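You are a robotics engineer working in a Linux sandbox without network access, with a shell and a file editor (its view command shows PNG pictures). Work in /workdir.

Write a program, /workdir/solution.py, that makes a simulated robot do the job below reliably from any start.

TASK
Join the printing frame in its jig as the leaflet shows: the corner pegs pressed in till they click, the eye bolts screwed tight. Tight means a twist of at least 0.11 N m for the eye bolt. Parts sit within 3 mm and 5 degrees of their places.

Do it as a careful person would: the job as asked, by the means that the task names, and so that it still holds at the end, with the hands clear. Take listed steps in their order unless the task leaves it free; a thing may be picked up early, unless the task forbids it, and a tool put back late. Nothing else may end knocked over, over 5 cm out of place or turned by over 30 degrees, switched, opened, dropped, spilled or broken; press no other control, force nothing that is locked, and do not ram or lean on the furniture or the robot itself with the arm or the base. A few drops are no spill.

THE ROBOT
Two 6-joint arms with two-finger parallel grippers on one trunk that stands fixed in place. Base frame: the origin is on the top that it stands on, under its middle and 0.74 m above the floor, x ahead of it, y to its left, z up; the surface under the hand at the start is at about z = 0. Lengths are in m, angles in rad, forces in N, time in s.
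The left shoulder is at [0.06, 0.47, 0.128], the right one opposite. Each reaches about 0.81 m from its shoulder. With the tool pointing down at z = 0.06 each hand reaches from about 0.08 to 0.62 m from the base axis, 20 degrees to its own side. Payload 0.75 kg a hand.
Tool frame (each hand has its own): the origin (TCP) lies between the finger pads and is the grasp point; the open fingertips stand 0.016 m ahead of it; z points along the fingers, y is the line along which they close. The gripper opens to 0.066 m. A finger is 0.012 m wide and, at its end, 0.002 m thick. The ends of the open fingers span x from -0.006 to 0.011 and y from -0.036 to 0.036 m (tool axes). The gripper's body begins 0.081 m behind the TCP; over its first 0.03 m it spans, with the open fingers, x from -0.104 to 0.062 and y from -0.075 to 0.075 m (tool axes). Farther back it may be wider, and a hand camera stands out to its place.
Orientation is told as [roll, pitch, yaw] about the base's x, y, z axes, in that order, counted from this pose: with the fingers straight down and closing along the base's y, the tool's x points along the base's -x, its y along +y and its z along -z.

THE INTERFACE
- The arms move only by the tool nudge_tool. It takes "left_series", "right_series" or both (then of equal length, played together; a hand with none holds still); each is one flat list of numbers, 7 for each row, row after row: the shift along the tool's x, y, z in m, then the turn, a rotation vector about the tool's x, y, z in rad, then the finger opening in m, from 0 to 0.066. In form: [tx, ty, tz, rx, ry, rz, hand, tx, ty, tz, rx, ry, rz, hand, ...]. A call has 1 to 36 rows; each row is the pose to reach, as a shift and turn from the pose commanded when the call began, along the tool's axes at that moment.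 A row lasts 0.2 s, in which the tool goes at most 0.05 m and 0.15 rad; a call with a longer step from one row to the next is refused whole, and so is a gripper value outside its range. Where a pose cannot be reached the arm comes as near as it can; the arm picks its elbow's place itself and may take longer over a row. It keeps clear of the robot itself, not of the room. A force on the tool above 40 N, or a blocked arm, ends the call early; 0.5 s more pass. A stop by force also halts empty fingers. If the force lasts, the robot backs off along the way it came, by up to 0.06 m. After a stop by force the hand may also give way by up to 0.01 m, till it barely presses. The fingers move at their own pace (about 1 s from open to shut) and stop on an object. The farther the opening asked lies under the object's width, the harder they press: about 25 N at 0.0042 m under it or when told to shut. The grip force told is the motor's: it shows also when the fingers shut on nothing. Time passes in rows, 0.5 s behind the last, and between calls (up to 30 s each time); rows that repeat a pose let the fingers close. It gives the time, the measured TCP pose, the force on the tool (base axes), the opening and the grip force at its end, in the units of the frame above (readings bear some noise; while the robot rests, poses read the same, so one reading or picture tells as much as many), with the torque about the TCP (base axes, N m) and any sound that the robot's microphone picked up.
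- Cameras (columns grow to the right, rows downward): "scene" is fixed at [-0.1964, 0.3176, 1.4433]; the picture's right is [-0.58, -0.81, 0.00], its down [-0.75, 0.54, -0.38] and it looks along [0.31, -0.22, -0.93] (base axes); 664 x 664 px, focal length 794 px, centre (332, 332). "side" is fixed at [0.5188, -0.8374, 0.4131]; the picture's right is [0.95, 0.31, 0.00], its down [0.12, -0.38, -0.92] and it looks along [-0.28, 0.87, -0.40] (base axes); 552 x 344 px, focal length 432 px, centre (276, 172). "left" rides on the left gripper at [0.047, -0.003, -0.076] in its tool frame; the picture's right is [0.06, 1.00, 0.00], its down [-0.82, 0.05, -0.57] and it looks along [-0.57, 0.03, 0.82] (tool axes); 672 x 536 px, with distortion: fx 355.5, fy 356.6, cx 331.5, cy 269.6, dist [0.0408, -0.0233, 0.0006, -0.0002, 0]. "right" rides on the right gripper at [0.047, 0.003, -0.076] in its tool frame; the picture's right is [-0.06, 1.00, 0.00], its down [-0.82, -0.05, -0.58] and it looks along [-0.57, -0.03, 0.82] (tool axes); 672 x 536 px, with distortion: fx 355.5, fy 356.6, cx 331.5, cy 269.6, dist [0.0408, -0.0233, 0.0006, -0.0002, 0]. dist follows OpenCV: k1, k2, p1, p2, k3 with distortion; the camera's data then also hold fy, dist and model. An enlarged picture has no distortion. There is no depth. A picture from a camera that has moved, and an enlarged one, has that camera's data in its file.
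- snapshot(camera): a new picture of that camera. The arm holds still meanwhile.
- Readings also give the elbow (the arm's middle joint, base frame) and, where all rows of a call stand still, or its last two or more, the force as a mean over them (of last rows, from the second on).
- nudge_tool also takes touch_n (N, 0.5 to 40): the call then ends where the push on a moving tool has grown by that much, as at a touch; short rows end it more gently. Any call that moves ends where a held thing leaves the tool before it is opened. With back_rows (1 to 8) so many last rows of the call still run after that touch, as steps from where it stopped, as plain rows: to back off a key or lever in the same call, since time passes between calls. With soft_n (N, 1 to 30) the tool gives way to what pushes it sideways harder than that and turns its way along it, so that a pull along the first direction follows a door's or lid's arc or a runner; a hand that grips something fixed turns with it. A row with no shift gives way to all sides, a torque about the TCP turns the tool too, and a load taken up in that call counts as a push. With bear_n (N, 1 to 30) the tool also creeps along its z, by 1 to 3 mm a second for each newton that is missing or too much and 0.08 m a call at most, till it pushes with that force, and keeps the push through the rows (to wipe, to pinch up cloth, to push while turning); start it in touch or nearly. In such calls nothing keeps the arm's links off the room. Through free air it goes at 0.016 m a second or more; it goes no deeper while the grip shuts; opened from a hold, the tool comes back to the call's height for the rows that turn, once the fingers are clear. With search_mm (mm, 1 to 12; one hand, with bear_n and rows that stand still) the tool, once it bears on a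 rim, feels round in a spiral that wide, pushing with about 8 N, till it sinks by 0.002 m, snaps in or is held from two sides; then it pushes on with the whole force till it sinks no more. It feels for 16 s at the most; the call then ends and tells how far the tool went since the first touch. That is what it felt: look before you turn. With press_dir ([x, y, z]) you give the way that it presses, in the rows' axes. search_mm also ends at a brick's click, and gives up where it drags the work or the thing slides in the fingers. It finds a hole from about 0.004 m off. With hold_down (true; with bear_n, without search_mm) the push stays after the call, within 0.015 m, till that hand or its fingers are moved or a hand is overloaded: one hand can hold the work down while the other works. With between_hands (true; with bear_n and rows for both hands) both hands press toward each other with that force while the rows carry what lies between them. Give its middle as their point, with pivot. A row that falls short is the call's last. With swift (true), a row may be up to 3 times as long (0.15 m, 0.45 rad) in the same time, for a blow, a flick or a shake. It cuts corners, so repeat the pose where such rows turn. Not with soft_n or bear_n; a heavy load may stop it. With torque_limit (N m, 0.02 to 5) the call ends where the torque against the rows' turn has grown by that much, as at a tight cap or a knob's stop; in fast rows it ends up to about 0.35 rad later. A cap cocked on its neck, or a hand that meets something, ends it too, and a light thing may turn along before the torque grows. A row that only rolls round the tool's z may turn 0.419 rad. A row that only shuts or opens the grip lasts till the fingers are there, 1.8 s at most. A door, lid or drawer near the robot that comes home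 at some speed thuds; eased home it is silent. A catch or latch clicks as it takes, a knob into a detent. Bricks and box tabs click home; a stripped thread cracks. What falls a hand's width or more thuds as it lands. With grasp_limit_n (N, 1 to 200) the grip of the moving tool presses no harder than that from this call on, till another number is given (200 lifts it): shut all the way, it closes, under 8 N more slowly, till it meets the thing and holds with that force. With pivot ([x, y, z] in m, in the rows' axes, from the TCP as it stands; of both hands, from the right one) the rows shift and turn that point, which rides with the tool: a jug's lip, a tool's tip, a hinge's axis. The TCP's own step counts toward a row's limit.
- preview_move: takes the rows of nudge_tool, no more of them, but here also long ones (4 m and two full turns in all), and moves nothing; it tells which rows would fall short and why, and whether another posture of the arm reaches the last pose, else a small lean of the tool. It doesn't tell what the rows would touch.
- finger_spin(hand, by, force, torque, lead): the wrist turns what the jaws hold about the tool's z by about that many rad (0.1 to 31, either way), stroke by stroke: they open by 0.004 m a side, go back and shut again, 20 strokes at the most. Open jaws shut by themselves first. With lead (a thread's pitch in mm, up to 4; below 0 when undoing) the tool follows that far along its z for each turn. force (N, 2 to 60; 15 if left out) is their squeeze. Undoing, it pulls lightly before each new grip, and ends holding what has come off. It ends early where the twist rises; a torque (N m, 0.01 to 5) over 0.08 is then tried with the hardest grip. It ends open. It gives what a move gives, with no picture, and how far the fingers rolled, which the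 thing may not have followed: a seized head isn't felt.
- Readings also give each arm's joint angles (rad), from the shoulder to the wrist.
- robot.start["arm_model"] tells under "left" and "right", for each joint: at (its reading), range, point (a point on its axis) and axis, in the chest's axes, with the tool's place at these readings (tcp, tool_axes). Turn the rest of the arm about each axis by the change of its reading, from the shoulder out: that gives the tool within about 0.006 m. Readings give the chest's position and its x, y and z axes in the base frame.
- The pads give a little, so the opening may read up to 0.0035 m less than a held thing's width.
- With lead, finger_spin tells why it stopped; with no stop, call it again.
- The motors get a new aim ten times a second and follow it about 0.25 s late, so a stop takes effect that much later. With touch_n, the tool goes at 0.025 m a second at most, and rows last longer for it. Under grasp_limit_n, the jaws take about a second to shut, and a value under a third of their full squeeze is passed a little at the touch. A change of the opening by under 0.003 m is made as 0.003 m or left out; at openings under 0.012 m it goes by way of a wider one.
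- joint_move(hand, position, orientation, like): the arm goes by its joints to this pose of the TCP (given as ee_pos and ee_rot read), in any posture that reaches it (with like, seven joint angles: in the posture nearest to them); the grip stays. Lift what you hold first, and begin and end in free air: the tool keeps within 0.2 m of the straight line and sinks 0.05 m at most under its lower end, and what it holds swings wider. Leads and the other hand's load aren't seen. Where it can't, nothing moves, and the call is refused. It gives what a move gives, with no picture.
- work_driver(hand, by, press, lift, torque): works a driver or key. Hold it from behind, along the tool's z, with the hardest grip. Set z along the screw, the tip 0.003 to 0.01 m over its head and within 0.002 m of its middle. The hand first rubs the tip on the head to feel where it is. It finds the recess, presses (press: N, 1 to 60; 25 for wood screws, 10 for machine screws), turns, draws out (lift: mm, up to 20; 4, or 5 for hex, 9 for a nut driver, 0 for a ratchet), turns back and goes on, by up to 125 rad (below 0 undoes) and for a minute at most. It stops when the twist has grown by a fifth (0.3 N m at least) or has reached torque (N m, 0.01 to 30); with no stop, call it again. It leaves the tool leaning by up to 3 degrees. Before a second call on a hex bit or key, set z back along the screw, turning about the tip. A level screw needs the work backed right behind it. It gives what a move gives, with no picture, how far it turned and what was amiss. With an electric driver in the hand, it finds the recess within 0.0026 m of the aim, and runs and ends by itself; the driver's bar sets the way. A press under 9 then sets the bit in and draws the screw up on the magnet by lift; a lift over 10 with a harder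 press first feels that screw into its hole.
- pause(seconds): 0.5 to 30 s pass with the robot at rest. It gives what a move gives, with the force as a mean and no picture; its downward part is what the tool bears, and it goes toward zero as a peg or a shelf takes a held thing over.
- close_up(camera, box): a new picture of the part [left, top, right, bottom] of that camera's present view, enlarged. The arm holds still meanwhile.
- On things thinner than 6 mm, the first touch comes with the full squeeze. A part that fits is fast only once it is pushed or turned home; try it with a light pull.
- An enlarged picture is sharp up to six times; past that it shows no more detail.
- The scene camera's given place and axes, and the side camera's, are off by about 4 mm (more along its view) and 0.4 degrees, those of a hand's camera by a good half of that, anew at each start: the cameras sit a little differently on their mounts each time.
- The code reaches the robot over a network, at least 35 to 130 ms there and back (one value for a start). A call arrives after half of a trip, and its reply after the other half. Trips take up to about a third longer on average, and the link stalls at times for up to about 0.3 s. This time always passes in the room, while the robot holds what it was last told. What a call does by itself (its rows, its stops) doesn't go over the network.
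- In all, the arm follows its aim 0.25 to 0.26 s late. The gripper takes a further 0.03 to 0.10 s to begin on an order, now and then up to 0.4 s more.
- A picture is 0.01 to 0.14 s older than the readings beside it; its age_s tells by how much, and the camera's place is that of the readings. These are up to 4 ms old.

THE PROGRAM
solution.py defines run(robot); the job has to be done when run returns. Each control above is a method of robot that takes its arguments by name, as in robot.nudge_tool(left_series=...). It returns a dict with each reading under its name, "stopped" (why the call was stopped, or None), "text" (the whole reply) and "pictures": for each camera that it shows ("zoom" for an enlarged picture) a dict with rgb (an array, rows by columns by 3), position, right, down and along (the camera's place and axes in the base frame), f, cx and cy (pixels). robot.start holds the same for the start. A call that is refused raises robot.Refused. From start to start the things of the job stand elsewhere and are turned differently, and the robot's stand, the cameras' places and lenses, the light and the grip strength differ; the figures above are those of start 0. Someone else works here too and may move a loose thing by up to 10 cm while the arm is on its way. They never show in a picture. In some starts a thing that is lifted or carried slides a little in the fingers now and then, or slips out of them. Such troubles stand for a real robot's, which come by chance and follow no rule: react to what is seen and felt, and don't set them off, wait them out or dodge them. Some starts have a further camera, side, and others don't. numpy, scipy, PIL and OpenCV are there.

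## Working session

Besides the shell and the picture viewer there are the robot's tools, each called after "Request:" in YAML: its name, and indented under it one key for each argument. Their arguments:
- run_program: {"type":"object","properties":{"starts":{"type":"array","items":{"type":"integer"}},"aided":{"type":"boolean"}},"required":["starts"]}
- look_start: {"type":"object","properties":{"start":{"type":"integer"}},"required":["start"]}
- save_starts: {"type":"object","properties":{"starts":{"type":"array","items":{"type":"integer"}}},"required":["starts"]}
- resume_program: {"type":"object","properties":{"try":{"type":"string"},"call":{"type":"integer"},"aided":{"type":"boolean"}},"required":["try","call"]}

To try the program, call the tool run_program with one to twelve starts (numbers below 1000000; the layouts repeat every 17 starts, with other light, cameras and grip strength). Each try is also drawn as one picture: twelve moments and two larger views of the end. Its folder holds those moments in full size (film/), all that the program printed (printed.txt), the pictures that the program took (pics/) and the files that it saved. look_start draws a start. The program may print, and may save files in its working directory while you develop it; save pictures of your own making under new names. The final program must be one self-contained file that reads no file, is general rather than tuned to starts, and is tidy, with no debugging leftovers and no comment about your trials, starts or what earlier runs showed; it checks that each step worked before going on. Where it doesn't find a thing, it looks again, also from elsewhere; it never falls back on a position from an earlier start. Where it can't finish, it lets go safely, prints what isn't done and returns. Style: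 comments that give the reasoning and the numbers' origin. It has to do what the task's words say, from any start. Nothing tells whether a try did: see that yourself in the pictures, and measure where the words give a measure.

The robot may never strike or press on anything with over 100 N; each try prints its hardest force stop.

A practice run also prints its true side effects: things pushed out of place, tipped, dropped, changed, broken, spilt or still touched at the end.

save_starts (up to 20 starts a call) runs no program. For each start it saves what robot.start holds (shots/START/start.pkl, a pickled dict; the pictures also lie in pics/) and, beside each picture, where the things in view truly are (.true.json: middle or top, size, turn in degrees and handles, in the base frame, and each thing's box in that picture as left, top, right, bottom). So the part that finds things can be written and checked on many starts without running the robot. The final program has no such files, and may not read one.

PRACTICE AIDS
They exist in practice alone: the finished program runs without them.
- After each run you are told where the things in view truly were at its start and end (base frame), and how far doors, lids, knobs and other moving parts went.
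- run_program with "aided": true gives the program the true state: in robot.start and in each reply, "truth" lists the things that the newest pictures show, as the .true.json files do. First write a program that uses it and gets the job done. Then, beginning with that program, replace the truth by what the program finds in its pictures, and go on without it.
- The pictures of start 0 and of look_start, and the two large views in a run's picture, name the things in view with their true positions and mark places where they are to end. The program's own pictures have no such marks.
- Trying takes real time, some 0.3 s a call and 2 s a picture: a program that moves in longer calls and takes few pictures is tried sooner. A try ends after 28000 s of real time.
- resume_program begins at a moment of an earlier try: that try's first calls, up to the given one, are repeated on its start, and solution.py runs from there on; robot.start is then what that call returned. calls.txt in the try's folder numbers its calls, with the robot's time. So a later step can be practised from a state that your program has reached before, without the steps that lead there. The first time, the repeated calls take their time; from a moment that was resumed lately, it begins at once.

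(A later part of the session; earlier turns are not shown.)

```bash
cd /workdir; ls runs/053_start433/pics | grep png | sort -n | tr '\n' ' ' | cut -c1-2400; echo; grep -v preview runs/053_start433/calls.txt | awk '$1>900 && $1<1225' | cut -c1-120 | tr '\n' ';'; echo; grep -n "def travel" -A48 solution.py; grep -n "was stopped" -B22 -A8 solution.py
```

```text
000_left.png 000_right.png 000_scene.png 000_side.png 015_zoom.png 016_zoom.png 017_zoom.png 018_zoom.png 019_zoom.png 020_zoom.png 021_zoom.png 022_zoom.png 023_zoom.png 034_left.png 038_left.png 042_left.png 048_right.png 052_right.png 056_right.png 062_left.png 063_zoom.png 077_left.png 078_zoom.png 091_left.png 092_zoom.png 097_left.png 098_zoom.png 103_left.png 104_zoom.png 124_left.png 125_zoom.png 136_left.png 137_zoom.png 143_left.png 144_zoom.png 147_left.png 148_zoom.png 174_zoom.png 175_zoom.png 176_zoom.png 177_zoom.png 178_zoom.png 179_zoom.png 180_zoom.png 181_zoom.png 182_zoom.png 191_left.png 192_zoom.png 225_left.png 226_zoom.png 232_right.png 233_zoom.png 264_right.png 265_zoom.png 271_left.png 272_zoom.png 285_left.png 286_zoom.png 297_left.png 298_zoom.png 303_left.png 304_zoom.png 310_right.png 311_zoom.png 328_right.png 329_zoom.png 339_right.png 340_zoom.png 346_right.png 347_zoom.png 352_right.png 353_zoom.png 356_right.png 357_zoom.png 372_right.png 373_zoom.png 398_left.png 399_zoom.png 517_right.png 518_zoom.png 547_zoom.png 548_zoom.png 549_zoom.png 550_zoom.png 551_zoom.png 552_zoom.png 553_zoom.png 554_zoom.png 555_zoom.png 563_right.png 564_zoom.png 926_right.png 927_zoom.png 1237_right.png 1251_zoom.png 1252_zoom.png 1253_zoom.png 1254_zoom.png 1255_zoom.png 1256_zoom.png 1257_zoom.png 1258_zoom.png 1259_zoom.png 1267_right.png 1268_zoom.png 1569_right.png 1570_zoom.png 1840_right.png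 1863_zoom.png 1864_zoom.png 1865_zoom.png 1866_zoom.png 1867_zoom.png 1868_zoom.png 1869_zoom.png 1870_zoom.png 1871_zoom.png 1882_right.png 1883_zoom.png 1901_right.png 1902_zoom.png 1923_left.png 1924_zoom.png 1942_right.png 1943_zoom.png 1955_right.png 1956_zoom.png 1972_right.png 1973_zoom.png 1993_right.png 1994_zoom.png 2012_right.png 2013_zoom.png 2029_right.png 2030_zoom.png 2051_left.png 2052_zoom.png 2064_zoom.png 2065_zoom.png 2066_zoom.png 2067_zoom.png 2068_zoom.png 2069_zoom.png 2070_zoom.png 2071_zoom.png 2072_zoom.png 2080_left.png 2081_zoom.png 2096_left.png 2097_zoom.png 2100_left.png 2121_left.png 2122_zoom.png 2136_left.png 2137_zoom.png 2286_left.png 2287_zoom.png 2297_left.png 2298_zoom.png 2301_left.png 2318_left.png 2319_zoom.png 2342_right.png 2343_zoom.png 2484_zoom.png 

1190 835.1 s nudge_tool;1191 836.0 s joint_move;1192 836.1 s snapshot;1193 838.0 s joint_move;1194 838.8 s joint_move;1195 839.7 s joint_move;1196 840.6 s joint_move;1197 841.5 s joint_move;1198 842.4 s joint_move;1199 844.8 s nudge_tool;1200 847.1 s nudge_tool;1201 853.4 s nudge_tool;1202 855.6 s nudge_tool;1203 861.9 s nudge_tool;1204 864.2 s nudge_tool;1205 864.3 s close_up;1206 864.5 s close_up;1207 864.7 s close_up;1208 865.0 s close_up;1209 865.2 s close_up;1210 865.5 s close_up;1211 865.7 s close_up;1212 865.9 s close_up;1213 866.2 s close_up;1214 868.5 s nudge_tool;1215 874.8 s nudge_tool;1216 877.0 s nudge_tool;1217 883.3 s nudge_tool;1218 888.5 s nudge_tool;1219 889.3 s joint_move;1220 889.4 s snapshot;1221 890.4 s close_up;
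1783:    def travel(self, T):
1784-        goal = self.true.solve(T)
1785-        if goal is None:
1786-            raise Setback(f"the {self.side} arm can't reach there")
1787-        self.follow(self.route(goal))
1788-        self.step(T)
1789-
1790-    def ease(self, T):
1791-        """How much leeway the joints have at the pose T; below 0 it can't be used.
1792-
1793-        A straight elbow (0.2 rad) and a straight wrist can't be steered finely.
1794-        """
1795-        q = self.true.solve(T)
1796-        return -1.0 if q is None else min(self.chain.margin(q) - 0.08, q[2] - 0.45, q[4] - 0.3)
1797-
1798-    def permits(self, T):
1799-        """The robot keeps a hand up to 4 cm off its own stand, so near there it is asked."""
1800-        q = self.true.solve(T)
1801-        balls = self.balls(q)
1802-        if all((t.distance(balls[:, :3]) - balls[:, 3]).min() > 0.04 for t in self.room.stands):
1803-            return True
1804-        return "no clear posture" not in self.robot.preview_move(**self.rows([q]))["text"]
1805-
1806-    def fold(self, waist=0.0):
1807-        """Draw the hand up and in, then swing it; at 0 it is out of the other arm's reach."""
1808-        for angle in (self.q[0], waist):
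1809-            if np.abs(self.q - np.r_[angle, FOLDED[1:]]).max() > 0.1:
1810-                self.follow(self.sweep(np.r_[angle, FOLDED[1:]], 0.05 * (angle != waist)))
1811-
1812-    def lower(self, T, pace=0.003, firm=12, way=Z):
1813-        """Go straight down to T in steps, or until something holds the hand up: the more it lags,
1814-        the less than firm (N) it takes to tell that. Gives how far short it has stayed."""
1815-        short = way @ (self.hand - T)[:3, 3]
1816-        for aimed in np.linspace(short, 0, 2 + int(max(short, 0) / pace))[1:]:
1817-            self.step(shift(way * aimed) @ T, free=False)
1818-            short = way @ (self.hand - T)[:3, 3]
1819-            if self.read("force")[2] > max(2.5, firm - 3000 * (short - aimed)):
1820-                break
1821-        return short
1822-
1823-    def push(self, T, force):
1824-        """Push down from where the hand has got to; gives how far above T it is then."""
1825-        self.step(above(T, self.hand[2, 3] - T[2, 3]), False, force)
1826-        return self.hand[2, 3] - T[2, 3]
1827-
1828-    def feel(self, force, width):
1829-        """Bear down and feel round for a hole (width in mm). That may end with the hand pushing
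1830-        sideways, so that it would jump on opening: it is relaxed afterwards."""
1831-        down = -Z @ self.chain.tool(self.aim)[:3, :3]
1685-        return {f"{self.side}_series": np.ravel(rows).tolist()}
1686-
1687-    def send(self, aims, **options):
1688-        return self.call(self.robot.nudge_tool, aims[-1], self.rows(aims) | options)
1689-
1690-    def reach(self, T):
1691-        q = self.true.solve(T)
1692-        if q is None or self.chain.margin(q) < 0.02 or np.abs(q - self.q).max() > 4.5:
1693-            raise Setback(f"the {self.side} arm can't reach there")
1694-        return q
1695-
1696-    def follow(self, path):
1697-        """Go through joint angles in free air. Rows end a millimetre or two off their aim."""
1698-        if np.abs(self.aim - self.q - self.lead(self.q, 0)).max() > 0.04:
1699-            self.rise(0)  # something has held the arm back from its last aim
1700-        aims = [q + self.lead(q, 0) for q in path]
1701-        for k in range(0, len(aims), 36):
1702-            self.send(aims[k:k + 36])
1703-            self.unhindered()
1704-
1705-    def unhindered(self):
1706-        if self.reply["stopped"]:
1707:            raise Setback(f"the {self.side} arm was stopped: {self.reply['stopped']}")
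1708-
1709-    def step(self, T, free=True, push=0.0):
1710-        """A short move by the joints, which repeats to 0.5 mm. A joint that is nearly right is
1711-        aimed at the middle of its dead band, where it rests. Misses in free air teach the trim.
1712-
1713-        To push down at T (N), each joint is aimed on by as much as it will give under that load.
1714-        """
1715-        goal = self.reach(T)
```

View /workdir/runs/053_start433/pics/1237_right.png

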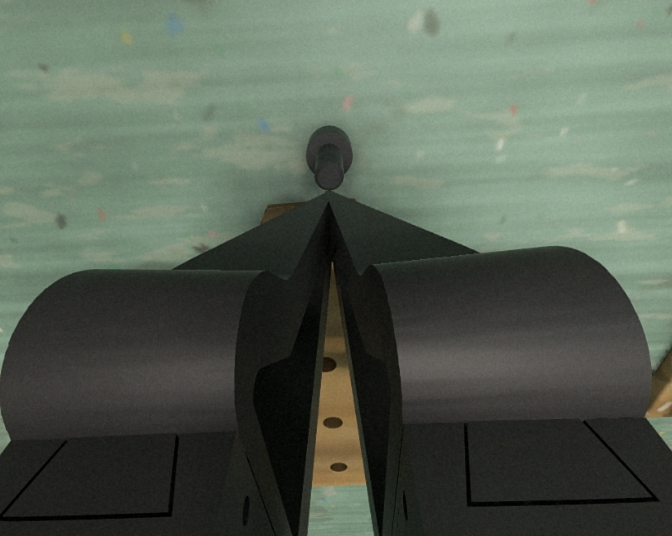

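```bash
cd /workdir; cat runs/053_start433/pics/1237_right.json; sed -n 1715,1782p solution.py
```

```text
{"position": [0.2276, -0.3347, 0.1507], "right": [0.1208, 0.9926, -0.017], "down": [0.8339, -0.0921, 0.5441], "along": [0.5385, -0.0799, -0.8388], "f": 355.5, "cx": 331.5, "cy": 269.6, "fy": 356.6, "dist": [0.0408, -0.0233, 0.0006, -0.0002, 0], "model": "radial", "age_s": 0.031}        goal = self.reach(T)
        tool, joints, axes = self.chain.frames(goal)
        goal -= push * np.cross(axes, tool[:3, 3] - joints)[:, 2] / STIFFNESS
        nearly = np.abs(goal - self.q) <= (0.0008, 0.0012, 0.0015, 0.002, 0.002, 0.002)
        way = np.sign(goal - self.q) * ~nearly
        aim = goal + self.lead(goal, way)
        tool = self.chain.tool(aim)
        self.call(self.robot.joint_move, aim, dict(
            hand=self.side, position=tool[:3, 3].tolist(),
            like=np.insert(aim * self.chain.sign, 2, 0).tolist(),
            orientation=Rotation.from_matrix(tool[:3, :3] @ DOWN).as_euler("xyz").tolist()))
        if free:
            self.unhindered()
            way *= not self.borne
            miss = np.clip(goal - self.q, -0.008, 0.008)
            self.trim += miss * np.array([0.3 * way ** 2, 0.07 * way])

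    def settle(self, T, within=0.0004):
        """Step to T until the readings agree. Sideways errors count most."""
        for _ in range(7):
            self.step(T)
            if self.borne or norm(gap(self.hand, T) * (1, 1, 0.4, 0.02, 0.02, 0.08)) < within:
                break

    def grip(self, opening, **options):
        self.opening = float(np.clip(opening, 0, OPEN))
        self.send([self.aim] * 2, **options)
        return self.width

    def hold(self, thing, in_hand):
        self.held, self.in_hand, self.held_width = thing, in_hand, self.width

    def sweep(self, goal, lift=0.0, pull=0.0):
        """Joint angles on the way to goal, eased, and raised and drawn in along the middle."""
        t = np.linspace(0, 1, 41)[:, None]
        bulge = lift * np.array([0, -1, 0, 0, 1, 0]) + pull * np.array([0, -1, 1.1, 0, -0.1, 0])
        path = self.q + (goal - self.q) * t * t * (3 - 2 * t) + bulge * (1 - (2 * t - 1) ** 4)
        tools = [self.chain.tool(q) for q in path]
        steps = np.array([gap(a, b) for a, b in zip(tools, tools[1:])])
        # At the fastest, a row goes 0.036 m or 0.11 rad, well within the limits.
        shares = [norm(steps[:, :3], axis=1) / 0.036, norm(steps[:, 3:], axis=1) / 0.11,
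                  np.abs(np.diff(path, axis=0)).max(1) / 0.15]
        rows = np.r_[0, np.cumsum(np.max(shares, 0))]
        pace = np.convolve(np.ones(int(rows[-1]) + 1), np.ones(4))
        at = np.cumsum(pace) / pace.sum() * rows[-1]
        return np.array([np.interp(at, rows, column) for column in path.T]).T

    def sweep_balls(self, path):
        """For each point of the path, the balls of the arm and of what it holds."""
        load = self.held.shape.balls if self.held else np.zeros((0, 4))
        loads = [moved_balls(self.true.hand(q) @ self.in_hand, load) for q in path]
        return np.concatenate([[self.balls(q) for q in path], loads], 1)

    def route(self, goal):
        """The lowest path to those joint angles that keeps 15 mm from everything, less near its
        ends; failing that, one that keeps 5 mm."""
        lifts, pulls = (0.02, 0.06, 0.12, 0.2, 0.35), (0, 0.15, -0.15, 0.35, -0.35, 0.6)
        ways = sorted(itertools.product(lifts, pulls), key=lambda way: 4 * way[0] + abs(way[1]))
        tight = min(0, self.room.clearance(self.sweep_balls([self.q])[0]) - 0.001)
        for margin, (lift, pull) in itertools.product((0.015, 0.005), ways):
            path = np.vstack([self.q, self.sweep(goal, lift, pull)])
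            balls = self.sweep_balls([path[-1], *path, *(path[1:] + path[:-1]) / 2])
            ahead, behind = (norm(balls[..., :3] - end[:, :3], axis=-1) for end in balls[:2])
            balls[..., 3] += np.minimum(margin, np.minimum(ahead / 8, tight + behind / 8))
            if self.chain.margin(path) > 0.02 and self.room.clearance(balls.reshape(-1, 4)) > 0:
                return path[1:]
        raise Setback(f"the {self.side} arm finds no clear way")
```

```bash
cd /workdir
cat > solution.py <<'EOF'
def run(robot):
    s = robot.start
    print(s.get("text"))
    for cam in ("right", "scene"):
        robot.snapshot(camera=cam)
    try:
        robot.snapshot(camera="side")
    except Exception as e:
        print(e)
EOF
```

```text
(no output)
```

Request:
resume_program:
  try: "053_start433"
  call: 1198

```text
start 433: the program ran to its end; ended at 843 s after 3 calls; force stops 1, the hardest at 40 N; side effects: none; picture: runs/054_start433/film.png
truly, at the start (base frame, m): pale long bar middle [0.319, 0.221, 0.012], turned 4.0 degrees; dark long bar middle [0.364, 0.291, 0.012], turned -1.0 degrees; short bar middle [0.127, -0.168, 0.012], turned -127.0 degrees; short bar middle [0.439, -0.258, 0.012], turned -110.0 degrees; corner peg middle [0.496, -0.138, 0.008], turned 36.0 degrees; corner peg middle [0.203, -0.346, 0.008], turned 95.0 degrees; corner peg middle [0.406, -0.381, 0.008], turned 40.0 degrees; corner peg middle [0.422, -0.466, 0.008], turned -100.0 degrees; eye bolt middle [0.334, 0.1, 0.019], turned 86.0 degrees; eye bolt middle [0.4, 0.444, 0.007], turned 32.0 degrees; peg holder middle [0.39, -0.346, 0.015], turned -89.0 degrees; frame leaflet middle [0.634, 0.058, 0.133], turned -93.0 degrees; eye bolt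 holder middle [0.335, 0.37, 0.012], turned -90.0 degrees
truly, at the end (base frame, m): pale long bar middle [0.259, 0.0, 0.024], turned 90.0 degrees; dark long bar middle [0.41, 0.001, 0.024], turned 90.0 degrees; short bar middle [0.334, 0.105, 0.024], turned 90.0 degrees; short bar middle [0.335, -0.105, 0.024], turned -90.0 degrees; corner peg middle [0.409, 0.106, 0.031], turned -140.0 degrees; corner peg middle [0.268, -0.338, 0.017], turned 178.0 degrees; corner peg middle [0.406, -0.381, 0.008], turned 40.0 degrees; corner peg middle [0.422, -0.466, 0.008], turned -100.0 degrees; eye bolt middle [0.331, 0.175, 0.007], turned 18.0 degrees; eye bolt middle [0.4, 0.444, 0.007], turned 32.0 degrees; peg holder middle [0.39, -0.346, 0.015], turned -89.0 degrees; eye bolt holder middle [0.335, 0.37, 0.012], turned -90.0 degrees
clock: 842.4
left_ee_pos: [0.3399, 0.4711, 0.2261]
left_ee_rot: [0.004, 0.005, -0.002]
left_force: [-1.8, -1.7, -1.5]
left_wrist_torque: [-0.04, -0.06, 0.01]
left_width: 0.0
left_gripper_force: 23.1
left_joint angles: [-0.002, -0.258, 0.0, 1.854, -0.003, 1.552, -0.003]
left_elbow: [0.041, 0.47, 0.4331]
right_ee_pos: [0.2726, -0.3406, 0.0964]
right_ee_rot: [-0.009, 0.035, -0.061]
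right_force: [0.5, -0.4, -2.0]
right_wrist_torque: [0.03, -0.11, 0.03]
right_width: 0.0
right_gripper_force: 0.1
right_joint angles: [0.536, -0.232, 0.0, 2.279, 0.014, 1.129, 0.59]
right_elbow: [0.0509, -0.476, 0.434]
chest position: [-0.0001, 0.0, 0.1279]
chest axes: [[1.0, 0.0, 0.0], [0.0, 1.0, 0.0], [0.0, 0.0, 1.0]]
stops so far: 1, the hardest at 40 N
```

Request:
resume_program:
  try: "053_start433"
  call: 1197

```text
start 433: the program ran to its end; ended at 842 s after 3 calls; force stops 1, the hardest at 40 N; side effects: none; picture: runs/055_start433/film.png
truly, at the start (base frame, m): pale long bar middle [0.319, 0.221, 0.012], turned 4.0 degrees; dark long bar middle [0.364, 0.291, 0.012], turned -1.0 degrees; short bar middle [0.127, -0.168, 0.012], turned -127.0 degrees; short bar middle [0.439, -0.258, 0.012], turned -110.0 degrees; corner peg middle [0.496, -0.138, 0.008], turned 36.0 degrees; corner peg middle [0.203, -0.346, 0.008], turned 95.0 degrees; corner peg middle [0.406, -0.381, 0.008], turned 40.0 degrees; corner peg middle [0.422, -0.466, 0.008], turned -100.0 degrees; eye bolt middle [0.334, 0.1, 0.019], turned 86.0 degrees; eye bolt middle [0.4, 0.444, 0.007], turned 32.0 degrees; peg holder middle [0.39, -0.346, 0.015], turned -89.0 degrees; frame leaflet middle [0.634, 0.058, 0.133], turned -93.0 degrees; eye bolt holder middle [0.335, 0.37, 0.012], turned -90.0 degrees
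truly, at the end (base frame, m): pale long bar middle [0.259, 0.0, 0.024], turned 90.0 degrees; dark long bar middle [0.41, 0.001, 0.024], turned 90.0 degrees; short bar middle [0.334, 0.105, 0.024], turned 90.0 degrees; short bar middle [0.335, -0.105, 0.024], turned -90.0 degrees; corner peg middle [0.409, 0.106, 0.031], turned -140.0 degrees; corner peg middle [0.268, -0.338, 0.017], turned 178.0 degrees; corner peg middle [0.406, -0.381, 0.008], turned 40.0 degrees; corner peg middle [0.422, -0.466, 0.008], turned -100.0 degrees; eye bolt middle [0.331, 0.175, 0.007], turned 18.0 degrees; eye bolt middle [0.4, 0.444, 0.007], turned 32.0 degrees; peg holder middle [0.39, -0.346, 0.015], turned -89.0 degrees; eye bolt holder middle [0.335, 0.37, 0.012], turned -90.0 degrees
clock: 841.5
left_ee_pos: [0.3395, 0.4711, 0.226]
left_ee_rot: [0.004, 0.005, -0.002]
left_force: [-0.2, -1.6, -0.3]
left_wrist_torque: [-0.04, -0.01, 0.01]
left_width: 0.0
left_gripper_force: 23.1
left_joint angles: [-0.002, -0.26, 0.0, 1.855, -0.003, 1.552, -0.003]
left_elbow: [0.041, 0.47, 0.4331]
right_ee_pos: [0.2725, -0.3407, 0.0958]
right_ee_rot: [-0.01, 0.037, -0.061]
right_force: [0.2, -0.5, -2.1]
right_wrist_torque: [0.03, -0.1, 0.02]
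right_width: 0.0
right_gripper_force: 0.1
right_joint angles: [0.536, -0.23, 0.0, 2.279, 0.014, 1.127, 0.59]
right_elbow: [0.0509, -0.475, 0.434]
chest position: [-0.0001, 0.0, 0.1279]
chest axes: [[1.0, 0.0, 0.0], [0.0, 1.0, 0.0], [0.0, 0.0, 1.0]]
stops so far: 1, the hardest at 40 N
```

Request:
resume_program:
  try: "053_start433"
  call: 1192

```text
start 433: the program ran to its end; ended at 837 s after 3 calls; force stops 0; side effects: none; picture: runs/056_start433/film.png
truly, at the start (base frame, m): pale long bar middle [0.319, 0.221, 0.012], turned 4.0 degrees; dark long bar middle [0.364, 0.291, 0.012], turned -1.0 degrees; short bar middle [0.127, -0.168, 0.012], turned -127.0 degrees; short bar middle [0.439, -0.258, 0.012], turned -110.0 degrees; corner peg middle [0.496, -0.138, 0.008], turned 36.0 degrees; corner peg middle [0.203, -0.346, 0.008], turned 95.0 degrees; corner peg middle [0.406, -0.381, 0.008], turned 40.0 degrees; corner peg middle [0.422, -0.466, 0.008], turned -100.0 degrees; eye bolt middle [0.334, 0.1, 0.019], turned 86.0 degrees; eye bolt middle [0.4, 0.444, 0.007], turned 32.0 degrees; peg holder middle [0.39, -0.346, 0.015], turned -89.0 degrees; frame leaflet middle [0.634, 0.058, 0.133], turned -93.0 degrees; eye bolt holder middle [0.335, 0.37, 0.012], turned -90.0 degrees
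truly, at the end (base frame, m): pale long bar middle [0.259, 0.0, 0.024], turned 90.0 degrees; dark long bar middle [0.41, 0.001, 0.024], turned 90.0 degrees; short bar middle [0.334, 0.105, 0.024], turned 90.0 degrees; short bar middle [0.335, -0.105, 0.024], turned -90.0 degrees; corner peg middle [0.409, 0.106, 0.031], turned -140.0 degrees; corner peg middle [0.267, -0.338, 0.017], turned 178.0 degrees; corner peg middle [0.406, -0.381, 0.008], turned 40.0 degrees; corner peg middle [0.422, -0.466, 0.008], turned -100.0 degrees; eye bolt middle [0.331, 0.175, 0.007], turned 18.0 degrees; eye bolt middle [0.4, 0.444, 0.007], turned 32.0 degrees; peg holder middle [0.39, -0.346, 0.015], turned -89.0 degrees; eye bolt holder middle [0.335, 0.37, 0.012], turned -90.0 degrees
taken
```

Request:
resume_program:
  try: "053_start433"
  call: 1193

```text
start 433: the program ran to its end; ended at 838 s after 3 calls; force stops 1, the hardest at 40 N; side effects: none; picture: runs/057_start433/film.png
truly, at the start (base frame, m): pale long bar middle [0.319, 0.221, 0.012], turned 4.0 degrees; dark long bar middle [0.364, 0.291, 0.012], turned -1.0 degrees; short bar middle [0.127, -0.168, 0.012], turned -127.0 degrees; short bar middle [0.439, -0.258, 0.012], turned -110.0 degrees; corner peg middle [0.496, -0.138, 0.008], turned 36.0 degrees; corner peg middle [0.203, -0.346, 0.008], turned 95.0 degrees; corner peg middle [0.406, -0.381, 0.008], turned 40.0 degrees; corner peg middle [0.422, -0.466, 0.008], turned -100.0 degrees; eye bolt middle [0.334, 0.1, 0.019], turned 86.0 degrees; eye bolt middle [0.4, 0.444, 0.007], turned 32.0 degrees; peg holder middle [0.39, -0.346, 0.015], turned -89.0 degrees; frame leaflet middle [0.634, 0.058, 0.133],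 turned -93.0 degrees; eye bolt holder middle [0.335, 0.37, 0.012], turned -90.0 degrees
truly, at the end (base frame, m): pale long bar middle [0.259, 0.0, 0.024], turned 90.0 degrees; dark long bar middle [0.41, 0.001, 0.024], turned 90.0 degrees; short bar middle [0.334, 0.105, 0.024], turned 90.0 degrees; short bar middle [0.335, -0.105, 0.024], turned -90.0 degrees; corner peg middle [0.409, 0.106, 0.031], turned -140.0 degrees; corner peg middle [0.268, -0.338, 0.017], turned 178.0 degrees; corner peg middle [0.406, -0.381, 0.008], turned 40.0 degrees; corner peg middle [0.422, -0.466, 0.008], turned -100.0 degrees; eye bolt middle [0.331, 0.175, 0.007], turned 18.0 degrees; eye bolt middle [0.4, 0.444, 0.007], turned 32.0 degrees; peg holder middle [0.39, -0.346, 0.015], turned -89.0 degrees; eye bolt holder middle [0.335, 0.37, 0.012], turned -90.0 degrees
clock: 838.0
left_ee_pos: [0.3395, 0.4711, 0.226]
left_ee_rot: [0.004, 0.005, -0.002]
left_force: [-0.2, -1.6, -0.3]
left_wrist_torque: [-0.04, -0.01, 0.01]
left_width: 0.0
left_gripper_force: 23.1
left_joint angles: [-0.002, -0.26, 0.0, 1.855, -0.003, 1.552, -0.003]
left_elbow: [0.041, 0.47, 0.4331]
right_ee_pos: [0.2722, -0.3417, 0.0508]
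right_ee_rot: [-0.014, 0.035, -0.063]
right_force: [-0.5, -0.9, -0.6]
right_wrist_torque: [0.04, -0.1, 0.02]
right_width: 0.0
right_gripper_force: 0.1
right_joint angles: [0.538, -0.138, 0.0, 2.365, 0.01, 0.953, 0.593]
right_elbow: [0.0749, -0.461, 0.433]
chest position: [-0.0001, 0.0, 0.1279]
chest axes: [[1.0, 0.0, 0.0], [0.0, 1.0, 0.0], [0.0, 0.0, 1.0]]
stops so far: 1, the hardest at 40 N
stopped (right hand): the force on the tool passed its limit at 40 N (the readings are from after the stop); the commanded pose is now the measured one
```

```bash
cd /workdir; grep -n "standing\|def find_standing\|on its head" data/solution_v15.py; ls runs/056_start433/pics
```

```text
710:    def fit_standing(self, start, views):
1371:        """Where a bar comes to lie that is let go at T, standing on one long edge."""
1447:    def find_standing(self, plan):
1452:            T, merit, sighted = near.shape.fit_standing(near.T, [self.sight(plan, near)])
1464:        self.adopt(self.find_standing(plan))
2481:def standing(point):
2512:            return standing(place.T[:3, 3] - Z * SHAPES[place.kind].ENTRY)
2574:        """Stand a peg or a bolt in its hole, unless one is found standing there."""
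2592:        T, merit, _ = thing.shape.fit_standing(start, self.views(arm, thing))
2700:        """Turn a standing bolt home by half turns, holding its eye by the faces.
1238_right.json
1238_right.png
1239_right.json
1239_right.png
1240_scene.json
1240_scene.png
1241_side.json
1241_side.png
```

```bash
cd /workdir; cp data/solution_v15.py solution.py; grep -n "class Peg" -B2 -A50 solution.py; grep -n "def points" -B2 -A8 solution.py; grep -n "class Planner" -A135 solution.py
```

```text
722-
723-
724:class Peg(SmallPart):
725-    SHANK, HEAD, LENGTH = 0.022, 0.028, 0.034  # from its tip
726-    MARK = 0.021  # where it catches the eye: the middle of its dark patch
727-    ENTRY = 0.015  # it slides 16 mm into its hole, through both bars, before it has to be pressed
728-    HOLE = 0.0055  # its hole's radius
729-    RISE, HEAD_HEIGHT = rad(11), 0.010  # as it lies on its tip and its head's rim
730-    BLEND = np.eye(7)[0]
731-    LEANS = [(rise, 0) for rise in rad((-101, -60, -40, -20, 0, 22, 48, 79))]
732-    # How a hand may take it: its tilts, and (where on the axis, turned by, width, cost). Beside a
733-    # wall, only the shank or the two ends can be got at.
734-    TILTS = (0, 0.3, -0.3, 0.55, -0.45, -0.55, -0.65)
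735-    SITES = [(HEAD, 0, 0.018, 0), (0.012, 0, 0.01, 1), (0.017, np.pi / 2, 0.035, 1.5)]
736-
737-    def __init__(self):
738-        super().__init__([Rod((0, 0.004), (0.001, 0.0049), (0.024, 0.0049)),
739-                          Rod((0.022, 0.0089), (0.033, 0.0089), (0.034, 0.008))], black=True)
740-
741-    def pattern(self, cutout):
742-        """How like each pixel is to the darkest, greyest spot near the middle that is 9 mm wide.
743-        Shadows may be darker, but they are narrower and keep the ground's hue."""
744-        wide = cv2.morphologyEx(blur(cutout.rgb, 1), cv2.MORPH_CLOSE, disc(0.004 / cutout.cell))
745-        away = np.hypot(*(np.indices(cutout.seen.shape) - len(cutout.seen) // 2)) * cutout.cell
746-        colours, barred = opponents(wide).reshape(-1, 3), (~cutout.seen | (away > 0.012)).ravel()
747-        black = colours[(colours[:, 0] + 4 * norm(colours[:, 1:], axis=1) + 99 * barred).argmin()]
748-        unlike = (opponents(cutout.rgb) - black) / (0.8, 0.13, 0.2)
749-        return np.exp(-(unlike ** 2).sum(-1, keepdims=True) ** 2) * cutout.seen[..., None]
750-
751-    def find(self, views, near, askew):
752-        starts = self.starts(views, near, askew, 3 + 2 * askew)
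753-        return best_of(self.fit(T, views, self.slack(askew)) for T in starts)
754-
755-    def fit(self, start, views, slack):
756-        """Black plastic has a crisp outline. A merit of 1 (80 % of it met) leaves no doubt.
757-
758-        The fit may settle on the shadow's edge instead, so a poor one is begun again near by.
759-        """
760-        fits = []
761-        for step in (np.zeros(3), *circle(6) @ views[0].T[:3, :3].T * 0.0025):
762-            T, met, sighted = fit_edges(self, start, views, slack, first=step)
763-            fits.append((T, met / 0.8 * min(1, sighted / 0.5), sighted))
764-            if fits[-1][1] > 1.1:
765-                break
766-        return best_of(fits)
767-
768-
769-class EyeBolt(SmallPart):
770-    SHANK, HEAD, LENGTH = 0.0135, 0.0317, 0.046  # from its tip
771-    MARK = HEAD
772-    ENTRY = 0.008  # its thread takes hold some 7 mm down the insert
773-    HOLE, EYE = 0.0033, 0.028  # the insert's radius, and the width of its eye
774-    RISE, HEAD_HEIGHT = rad(-10), 0.0066  # as it lies on its collar and its eye
1006-
1007-    @property
1008:    def points(self):
1009-        return carry(self.T, self.shape.balls[:, :3])
1010-
1011-    def distance(self, points):
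1012-        return self.shape.distance(carry(inv(self.T), points))
1013-
1014-    def overlaps(self, other):
1015-        return (norm(self.middle - other.middle) < 0.012
1016-                or (other.distance(self.points) < 0.002).mean() > 0.3)
1992:class Planner:
1993-    """Chooses the arm, the grasp and, where no one grasp serves at both ends, a stopover.
1994-
1995-    A grasp is the hand's pose in the thing's axes. The wrist can't lie flat on the bench, so a
1996-    peg or bolt is stood up by taking it with the hand tilted one way and tilting it the other.
1997-    """
1998-
1999-    def __init__(self, room, arms, thing):
2000-        self.room, self.arms, self.thing, self.shape = room, arms, thing, thing.shape
2001-
2002-    def grasps(self, T):
2003-        """(cost, grasp, width) for the thing resting at T."""
2004-        if self.thing.kind not in SMALL:
2005-            axes, face = self.shape.faces[self.shape.quarter(T)]
2006-            _, half, top = face.corners.max(0)
2007-            alongs, tilts = (0, 0.02, -0.02, 0.04, -0.04), (0, 0.25, -0.25, 0.5, -0.5)
2008-            depths, yaws = (0.015, 0.009), headings(180)
2009-            for along, depth, yaw, tilt in itertools.product(alongs, depths, yaws, tilts):
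2010-                yield (12 * abs(along) + 60 * (0.015 - depth),
2011-                       axes @ upright((along, 0, top - depth), yaw, tilt), 2 * half)
2012-            return
2013-        corners, sites = carry(T, self.shape.corners), self.shape.SITES
2014-        floor = max(corners[:, 2].min(), self.room.ground.height(corners).min())
2015-        yaws, tilts = headings(30 if abs(T[2, 2]) > 0.9 else 180), self.shape.TILTS
2016-        for (along, askew, width, cost), yaw, tilt in itertools.product(sites, yaws, tilts):
2017-            H = upright(carry(T, Z * along), heading(T[:3, 2]) + askew + yaw, tilt)
2018-            if width == EyeBolt.EYE and abs(H[:3, 1] @ T[:3, 1]) > 0.25:
2019-                continue  # the fingers would tip the eye over
2020-            # The fingertips pass its axis as far as their lower corner allows, or just barely.
2021-            depth = (H[2, 3] - floor - 0.0018 - 0.005 * abs(np.sin(tilt))) / np.cos(tilt)
2022-            yield cost, inv(T) @ H @ shift(Z * min(depth, 0.002 if askew > 1 else 0.005)), width
2023-            if depth > 0.003 and abs(tilt) < 0.4:
2024-                yield cost + 1, inv(T) @ H @ shift(Z * 0.001), width
2025-
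2026-    def final_grasp(self, hold, goal):
2027-        """A bolt that is to stand will be swung in line with the fingers. For that they must hold
2028-        the rim of its eye squarely, 3 mm from their ends or more; else None."""
2029-        if self.thing.kind != "bolt" or goal[2, 2] < 0.9 or hold.arm.held:
2030-            return hold.grasp
2031-        eye = carry(inv(hold.grasp), Z * self.shape.HEAD)
2032-        if abs(hold.grasp[2, 1]) < 0.05 and norm(eye + 0.005 * Z) < 0.002:
2033-            return inv(swung(inv(hold.grasp)))
2034-
2035-    def strain(self, arm, H):
2036-        """How awkward a pose of the hand is; infinite where it can't be had."""
2037-        ease = min(arm.ease(H), arm.ease(above(H))) if tilt_of(H) < STEEPEST else -1
2038-        return np.inf if ease < 0 else tilt_of(H) ** 2 + 1.5 * max(0, 0.3 - ease)
2039-
2040-    def opening(self, hold, T, gaps):
2041-        """The widest opening that has room at T, of those that leave these gaps a side; or None.
2042-        The room is shared out between the fingers' inner and outer sides."""
2043-        low, high = (hold.arm.true.solve(at @ hold.grasp) for at in (T, above(T)))
2044-        for spare in gaps:
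2045-            opening = hold.width + 2 * spare
2046-            balls = np.vstack([hold.arm.balls(low, opening),
2047-                               hold.arm.balls(low, opening + spare - 0.002),
2048-                               hold.arm.balls(high, opening) + (0, 0, 0, 0.004)])
2049-            if self.room.clearance(balls, [self.thing]) > 0.001:
2050-                return opening if hold.arm.permits(T @ hold.grasp) else None
2051-
2052-    def takes(self, T, choices):
2053-        """Those of the holds in choices that can take the thing at T, with their openings."""
2054-        for hold in choices:
2055-            cost = hold.cost + self.strain(hold.arm, T @ hold.grasp)
2056-            opening = cost < np.inf and self.opening(hold, T, (0.007, 0.004, 0.002))
2057-            if opening:
2058-                cost += 0.004 / (opening - hold.width) + 0.7 * self.room.tries(T @ hold.grasp)
2059-                yield hold._replace(cost=cost, opening=opening)
2060-
2061-    def leaves(self, goals, choices):
2062-        """Those that can leave it at one of the goals, each with the goal that suits it best."""
2063-        for hold in choices:
2064-            grasp = self.final_grasp(hold, goals[0])
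2065-            costs = [] if grasp is None else [self.strain(hold.arm, goal @ grasp) for goal in goals]
2066-            for k in np.argsort(costs)[:np.isfinite(costs).sum()]:
2067-                release = self.opening(hold._replace(grasp=grasp), goals[k], (0.005, 0.003))
2068-                if release:
2069-                    cost = hold.cost + costs[k] + 0.5 * norm(gap(hold.grasp, grasp)[3:])
2070-                    yield hold._replace(cost=cost, goal=goals[k], release=release)
2071-                    break
2072-
2073-    def holds(self, T):
2074-        return [Hold(cost, arm, grasp, width, 0, None, 0)
2075-                for cost, grasp, width in self.grasps(T) for arm in self.arms]
2076-
2077-    def direct(self, goals):
2078-        """The best hold that takes the thing to one of the goals, or None."""
2079-        if self.thing.kind == "bolt" and self.thing.askew:
2080-            return None  # its eye can't be gripped truly enough
2081-        holds = self.takes(self.thing.T, self.holds(self.thing.T))
2082-        return cheapest(self.leaves(goals, holds))
2083-
2084-    def vacant(self, T):
2085-        """Whether the thing would lie flat at T, and apart from the others."""
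2086-        balls = moved_balls(T, self.shape.balls)
2087-        outside = self.room.ground.board_distance(balls[:, :3])
2088-        # Only a bar may stop over on the jig, in the lane between the long bars' places.
2089-        lane = np.abs(carry(inv(self.room.jig.T), balls[:, :3])[:, 1]).max() < 0.04
2090-        lane = lane and outside.max() < 0.01 and self.thing.kind not in SMALL
2091-        if outside.min() < 0.015 and not lane:
2092-            return False
2093-        return self.room.clearance(balls, [self.thing, self.room.jig], floor=-1) > 0.015
2094-
2095-    def stopover(self, firsts, resting, goals=None):
2096-        """The best of the holds in firsts that lays the thing down, turned like resting, on a
2097-        spot from which it could be taken on to one of the goals; or None."""
2098-        level = self.shape.at_rest()
2099-        legs = [(list(firsts), resting)]
2100-        if goals is not None:
2101-            legs.append((list(self.leaves(goals, self.holds(level))), level))
2102-        grid = ground_grid((0.07, self.room.low[1] + 0.1), (0.5, self.room.high[1] - 0.1), 0.02)
2103-        grid[..., 2] = self.room.ground.height(grid)
2104-        spots = np.array([shift(point) for point in grid.reshape(-1, 3)])
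2105-        spots = np.concatenate([spots @ flat(0, 0, 0, yaw) for yaw in headings(15)])
2106-        # A quick first ranking: the wrist is at ease 0.25 to 0.53 m from the shoulder.
2107-        rank = 0.3 * norm(spots[:, :3, 3] - self.thing.middle, axis=1)
2108-        rank += sum(norm(spots[:, :3, 3] - spot, axis=1) < 0.08 for spot in self.room.shunned)
2109-        for holds, T in legs:
2110-            costs = [np.full(len(spots), np.inf)]
2111-            for hold in holds:
2112-                H, shoulder = T @ hold.grasp, hold.arm.chain.shoulder
2113-                out = norm((spots @ (H @ (0, 0, -0.22, 1)))[:, :3] - shoulder, axis=1)
2114-                excess = np.maximum(np.abs(out - 0.39) - 0.14, 0)
2115-                cost = hold.cost + tilt_of(H) ** 2 + 8 * excess
2116-                costs.append(np.where(excess < 0.06, cost, np.inf))
2117-            rank += np.min(costs, 0)
2118-        found = []
2119-        ranked = spots[np.argsort(rank)[:np.isfinite(rank).sum()]]
2120-        for spot in itertools.islice((spot for spot in ranked if self.vacant(spot @ level)), 400):
2121-            onward = sum(min((hold.cost for hold in self.takes(spot @ T, holds)), default=np.inf)
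2122-                         for holds, T in legs[1:])
2123-            hold = onward < np.inf and cheapest(self.leaves([spot @ resting], legs[0][0]))
2124-            if hold:
2125-                found.append(hold._replace(cost=hold.cost + onward))
2126-            if len(found) == 4:
2127-                break
```

```bash
cd /workdir; sed -n 2476,2500p solution.py; sed -n 2725,2799p solution.py; cat dev/build.py; ls dev/x_*; cat dev/x_right.py; cat dev/ed.py
```

```text
        yield Place(f"{end} {side} peg", "peg", J @ shift((0.105 * x, 0.075 * y, TOP)))
    for side, x in sides:
        yield Place(f"{side} eye bolt", "bolt", J @ shift((0.05 * x, 0.075, TOP)))


def standing(point):
    return [flat(*point, yaw) for yaw in headings(15)]


class Job(Handler):
    def __init__(self, robot):
        super().__init__(robot)
        self.places = []

    def prepare(self):
        plan = self.survey()
        self.room.chart(plan)
        self.whole.T[:3, 3] = plan.eye
        self.room.spot(plan)
        self.room.finish_chart()
        for arm in self.arms:
            self.calibrate(arm)
        self.places = list(places(self.room.jig.T))
        self.search([])

        arm.step(at(facing(), hole[2] + 0.04))
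        for _ in range(22):
            roll = facing()
            arm.step(at(roll, z), free=False)
            arm.settle(at(roll, z), 0.001)
            if not 0.002 < arm.grip(0) < 0.009:
                self.dismiss(thing, "isn't between the fingers")
            # A call's aim scatters with its turn, so the hand is centred anew twice on the way.
            for goal in np.linspace(roll, last, 2 + int((last - roll) / 1.2))[1:]:
                arm.step(at(arm.q[5], z - 0.001), free=False)
                count = 2 + int(abs(goal - arm.aim[5]) / 0.1)
                rows = np.linspace(arm.aim, np.r_[arm.aim[:5], goal], count)
                if arm.send(rows[1:], torque_limit=0.1)["stopped"] or twist() > 0.13:
                    break
            # The twist grows over the last 0.4 rad, and then the collar stands on its seat.
            for ahead, goal in enumerate(np.arange(arm.q[5], limit, 0.025)[1:]):
                if not (arm.reply["stopped"] or 0 < ahead < 6 or twist() > 0.1) or place.fast:
                    break
                arm.step(at(goal, z - 0.001), free=False)
                place.fast = twist() > TIGHT
            turns = (arm.q[5] - roll) / (2 * np.pi)
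            z, place.turns = max(lowest, z - turns * 0.001), place.turns + turns
            thing.T = flat(*hole[:2], z + 0.003 - EyeBolt.HEAD, heading(arm.hand[:3, 0]))
            arm.grip(0.04)
            if place.fast:
                break
        arm.rise(0.025)
        place.fast = place.fast and place.turns > 4
        if not place.fast:
            raise Setback(f"the {place.name} isn't home and tight after {place.turns:.1f} turns")

    # ---- the whole

    def work(self):
        for place in self.places:
            if place.thing not in self.room.things:
                place.thing, place.fast = None, False
                (self.set_small if place.kind in SMALL else self.lay_bar)(place)
            if not place.fast:
                (self.press if place.kind == "peg" else self.screw)(place)

    def inspect(self):
        """A last look, with the hands clear: the head of each peg and bolt has to show within
        3 mm of its place. That vouches for the bars too, which they go through."""
        self.use(None)
        view = self.scene_of(self.room.jig)
        for place in self.places:
            if place.kind in SMALL:
                thing, views = place.thing, [self.room.sight(view, place.thing)]
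                seated = pose(thing.T[:3, :3], -Z * thing.shape.SHANK)
                fits = [thing.shape.head.fit(shift(hole[:3, 3]) @ seated, views, LEVEL)
                        for hole in (place.T, place.drawn)]
                place.fast = any(merit > 0.6 and norm(gap(T, place.drawn)[:2]) < 0.003
                                 or sighted < 0.3 for T, merit, sighted in fits)


def run(robot):
    job, setbacks = Job(robot), collections.Counter()
    try:
        while max(setbacks.values(), default=0) < PATIENCE:
            try:
                (job.recover if job.places else job.prepare)()
                job.work()
                job.inspect()
                break
            except (Setback, ValueError, IndexError, cv2.error) as setback:  # or a fit has failed
                print(f"Setback: {setback}.")
                setbacks[sum(place.fast for place in job.places)] += 1
    finally:
        job.retire()
    left = [place.name for place in job.places if not place.fast]
    if left or not job.places:
        print(f"Not done: {', '.join(left) or 'all of it'}.")
    else:
        print("The frame is joined.")
import glob,sys
src=''.join(open(f).read() for f in sorted(glob.glob('/workdir/dev/parts/*.py')))
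src=src.rstrip('\n')+'\n'
open('/workdir/dev/lib.py','w').write(src)
if len(sys.argv)>1:
    extra=open(sys.argv[1]).read() if sys.argv[1]!='final' else ''
    open('/workdir/solution.py','w').write(src+extra)
dev/x_bars.py
dev/x_dith.py
dev/x_drop.py
dev/x_id.py
dev/x_job.py
dev/x_right.py
dev/x_self.py


def run(robot):
    import sys,traceback,glob,time;sys.path.insert(0,'/workdir/dev');import spy
    st=spy.install(globals(),robot)
    rng=np.random.default_rng(int(time.time()*1000)%100000)
    f0=Job.lay_down
    def lay_down(s,hold,check=True):
        t=hold.arm.held;roll=np.arctan2(hold.goal[2,1],hold.goal[2,2]);q0=t.shape.quarter(t.T) if t.kind not in SMALL else 9
        try: f0(s,hold,check)
        except Setback as e:
            print('%s %d>%d FAIL'%(t.kind[0],q0,t.shape.quarter(hold.goal) if q0!=9 else 9),end=' ');raise
        if q0!=9: print('%s %d>%d>%d %.1f'%(t.kind[0],q0,t.shape.quarter(hold.goal),t.shape.quarter(t.T),t.merit),end=' | ')
    Job.lay_down=lay_down
    job=Job(robot);job.prepare();n=0
    while n<8:
        try:
            todo=[t for t in job.loose('dark bar','short bar') if abs(t.shape.quarter(t.T))<2]
            if not todo: break
            t=todo[0];n+=1;P=Planner(job.room,job.arms,t)
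            def plan():
                q=t.shape.quarter(t.T);holds=[]
                for way in ([np.sign(q)] if q else rng.permutation([1,-1])):
                    roll=q*np.pi/2+way*(0.9 if q else 1.04)
                    h=P.stopover(P.takes(t.T,P.holds(t.T)),above(t.shape.grounded(turn(X*roll)),0.001 if q else 0.002))
                    if h: return h
            job.lay_down(job.take(t,plan))
        except Setback as e:
            print('SB',e)
            try: job.recover()
            except Setback as e: print('SB2',e)
    print('--- righting')
    first=True
    class Done(Exception): pass
    def stop(*a): raise Done
    Job.set_small=stop
    for _ in range(10):
        try:
            if not first: job.recover()
            first=False;job.work();print('done');break
        except Setback as e: print('SB',e)
        except Done: print('done');break
    job.retire()
import glob,re
def rep(old,new,count=1):
    hits=[f for f in glob.glob('/workdir/dev/parts/*.py') if old in open(f).read()]
    assert len(hits)==1,(hits,old[:80])
    s=open(hits[0]).read();assert count==0 or s.count(old)==count,(s.count(old),old[:80])
    open(hits[0],'w').write(s.replace(old,new))
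def redef(name,new,cls=None):
    """replace a def/class (top level, or a method of cls) by new text"""
    for f in glob.glob('/workdir/dev/parts/*.py'):
        s=open(f).read();start=0
        if cls:
            m=re.search(r'^class %s\b'%cls,s,re.M)
            if not m: continue
            start=m.start()
        ind='    ' if cls else ''
        m=re.compile(r'^(%s@\w+\n)?%s(def|class) %s\b'%(ind,ind,name),re.M).search(s,start)
        if not m: continue
        e=re.compile(r'\n+(?=^ {0,%d}[^ \n])|\n*\Z'%len(ind),re.M).search(s,m.end())
        new=new.strip('\n')
        open(f,'w').write(s[:m.start()]+new+s[e.start():] if new else s[:m.start()]+s[e.end():]);return
    raise KeyError(name)
```

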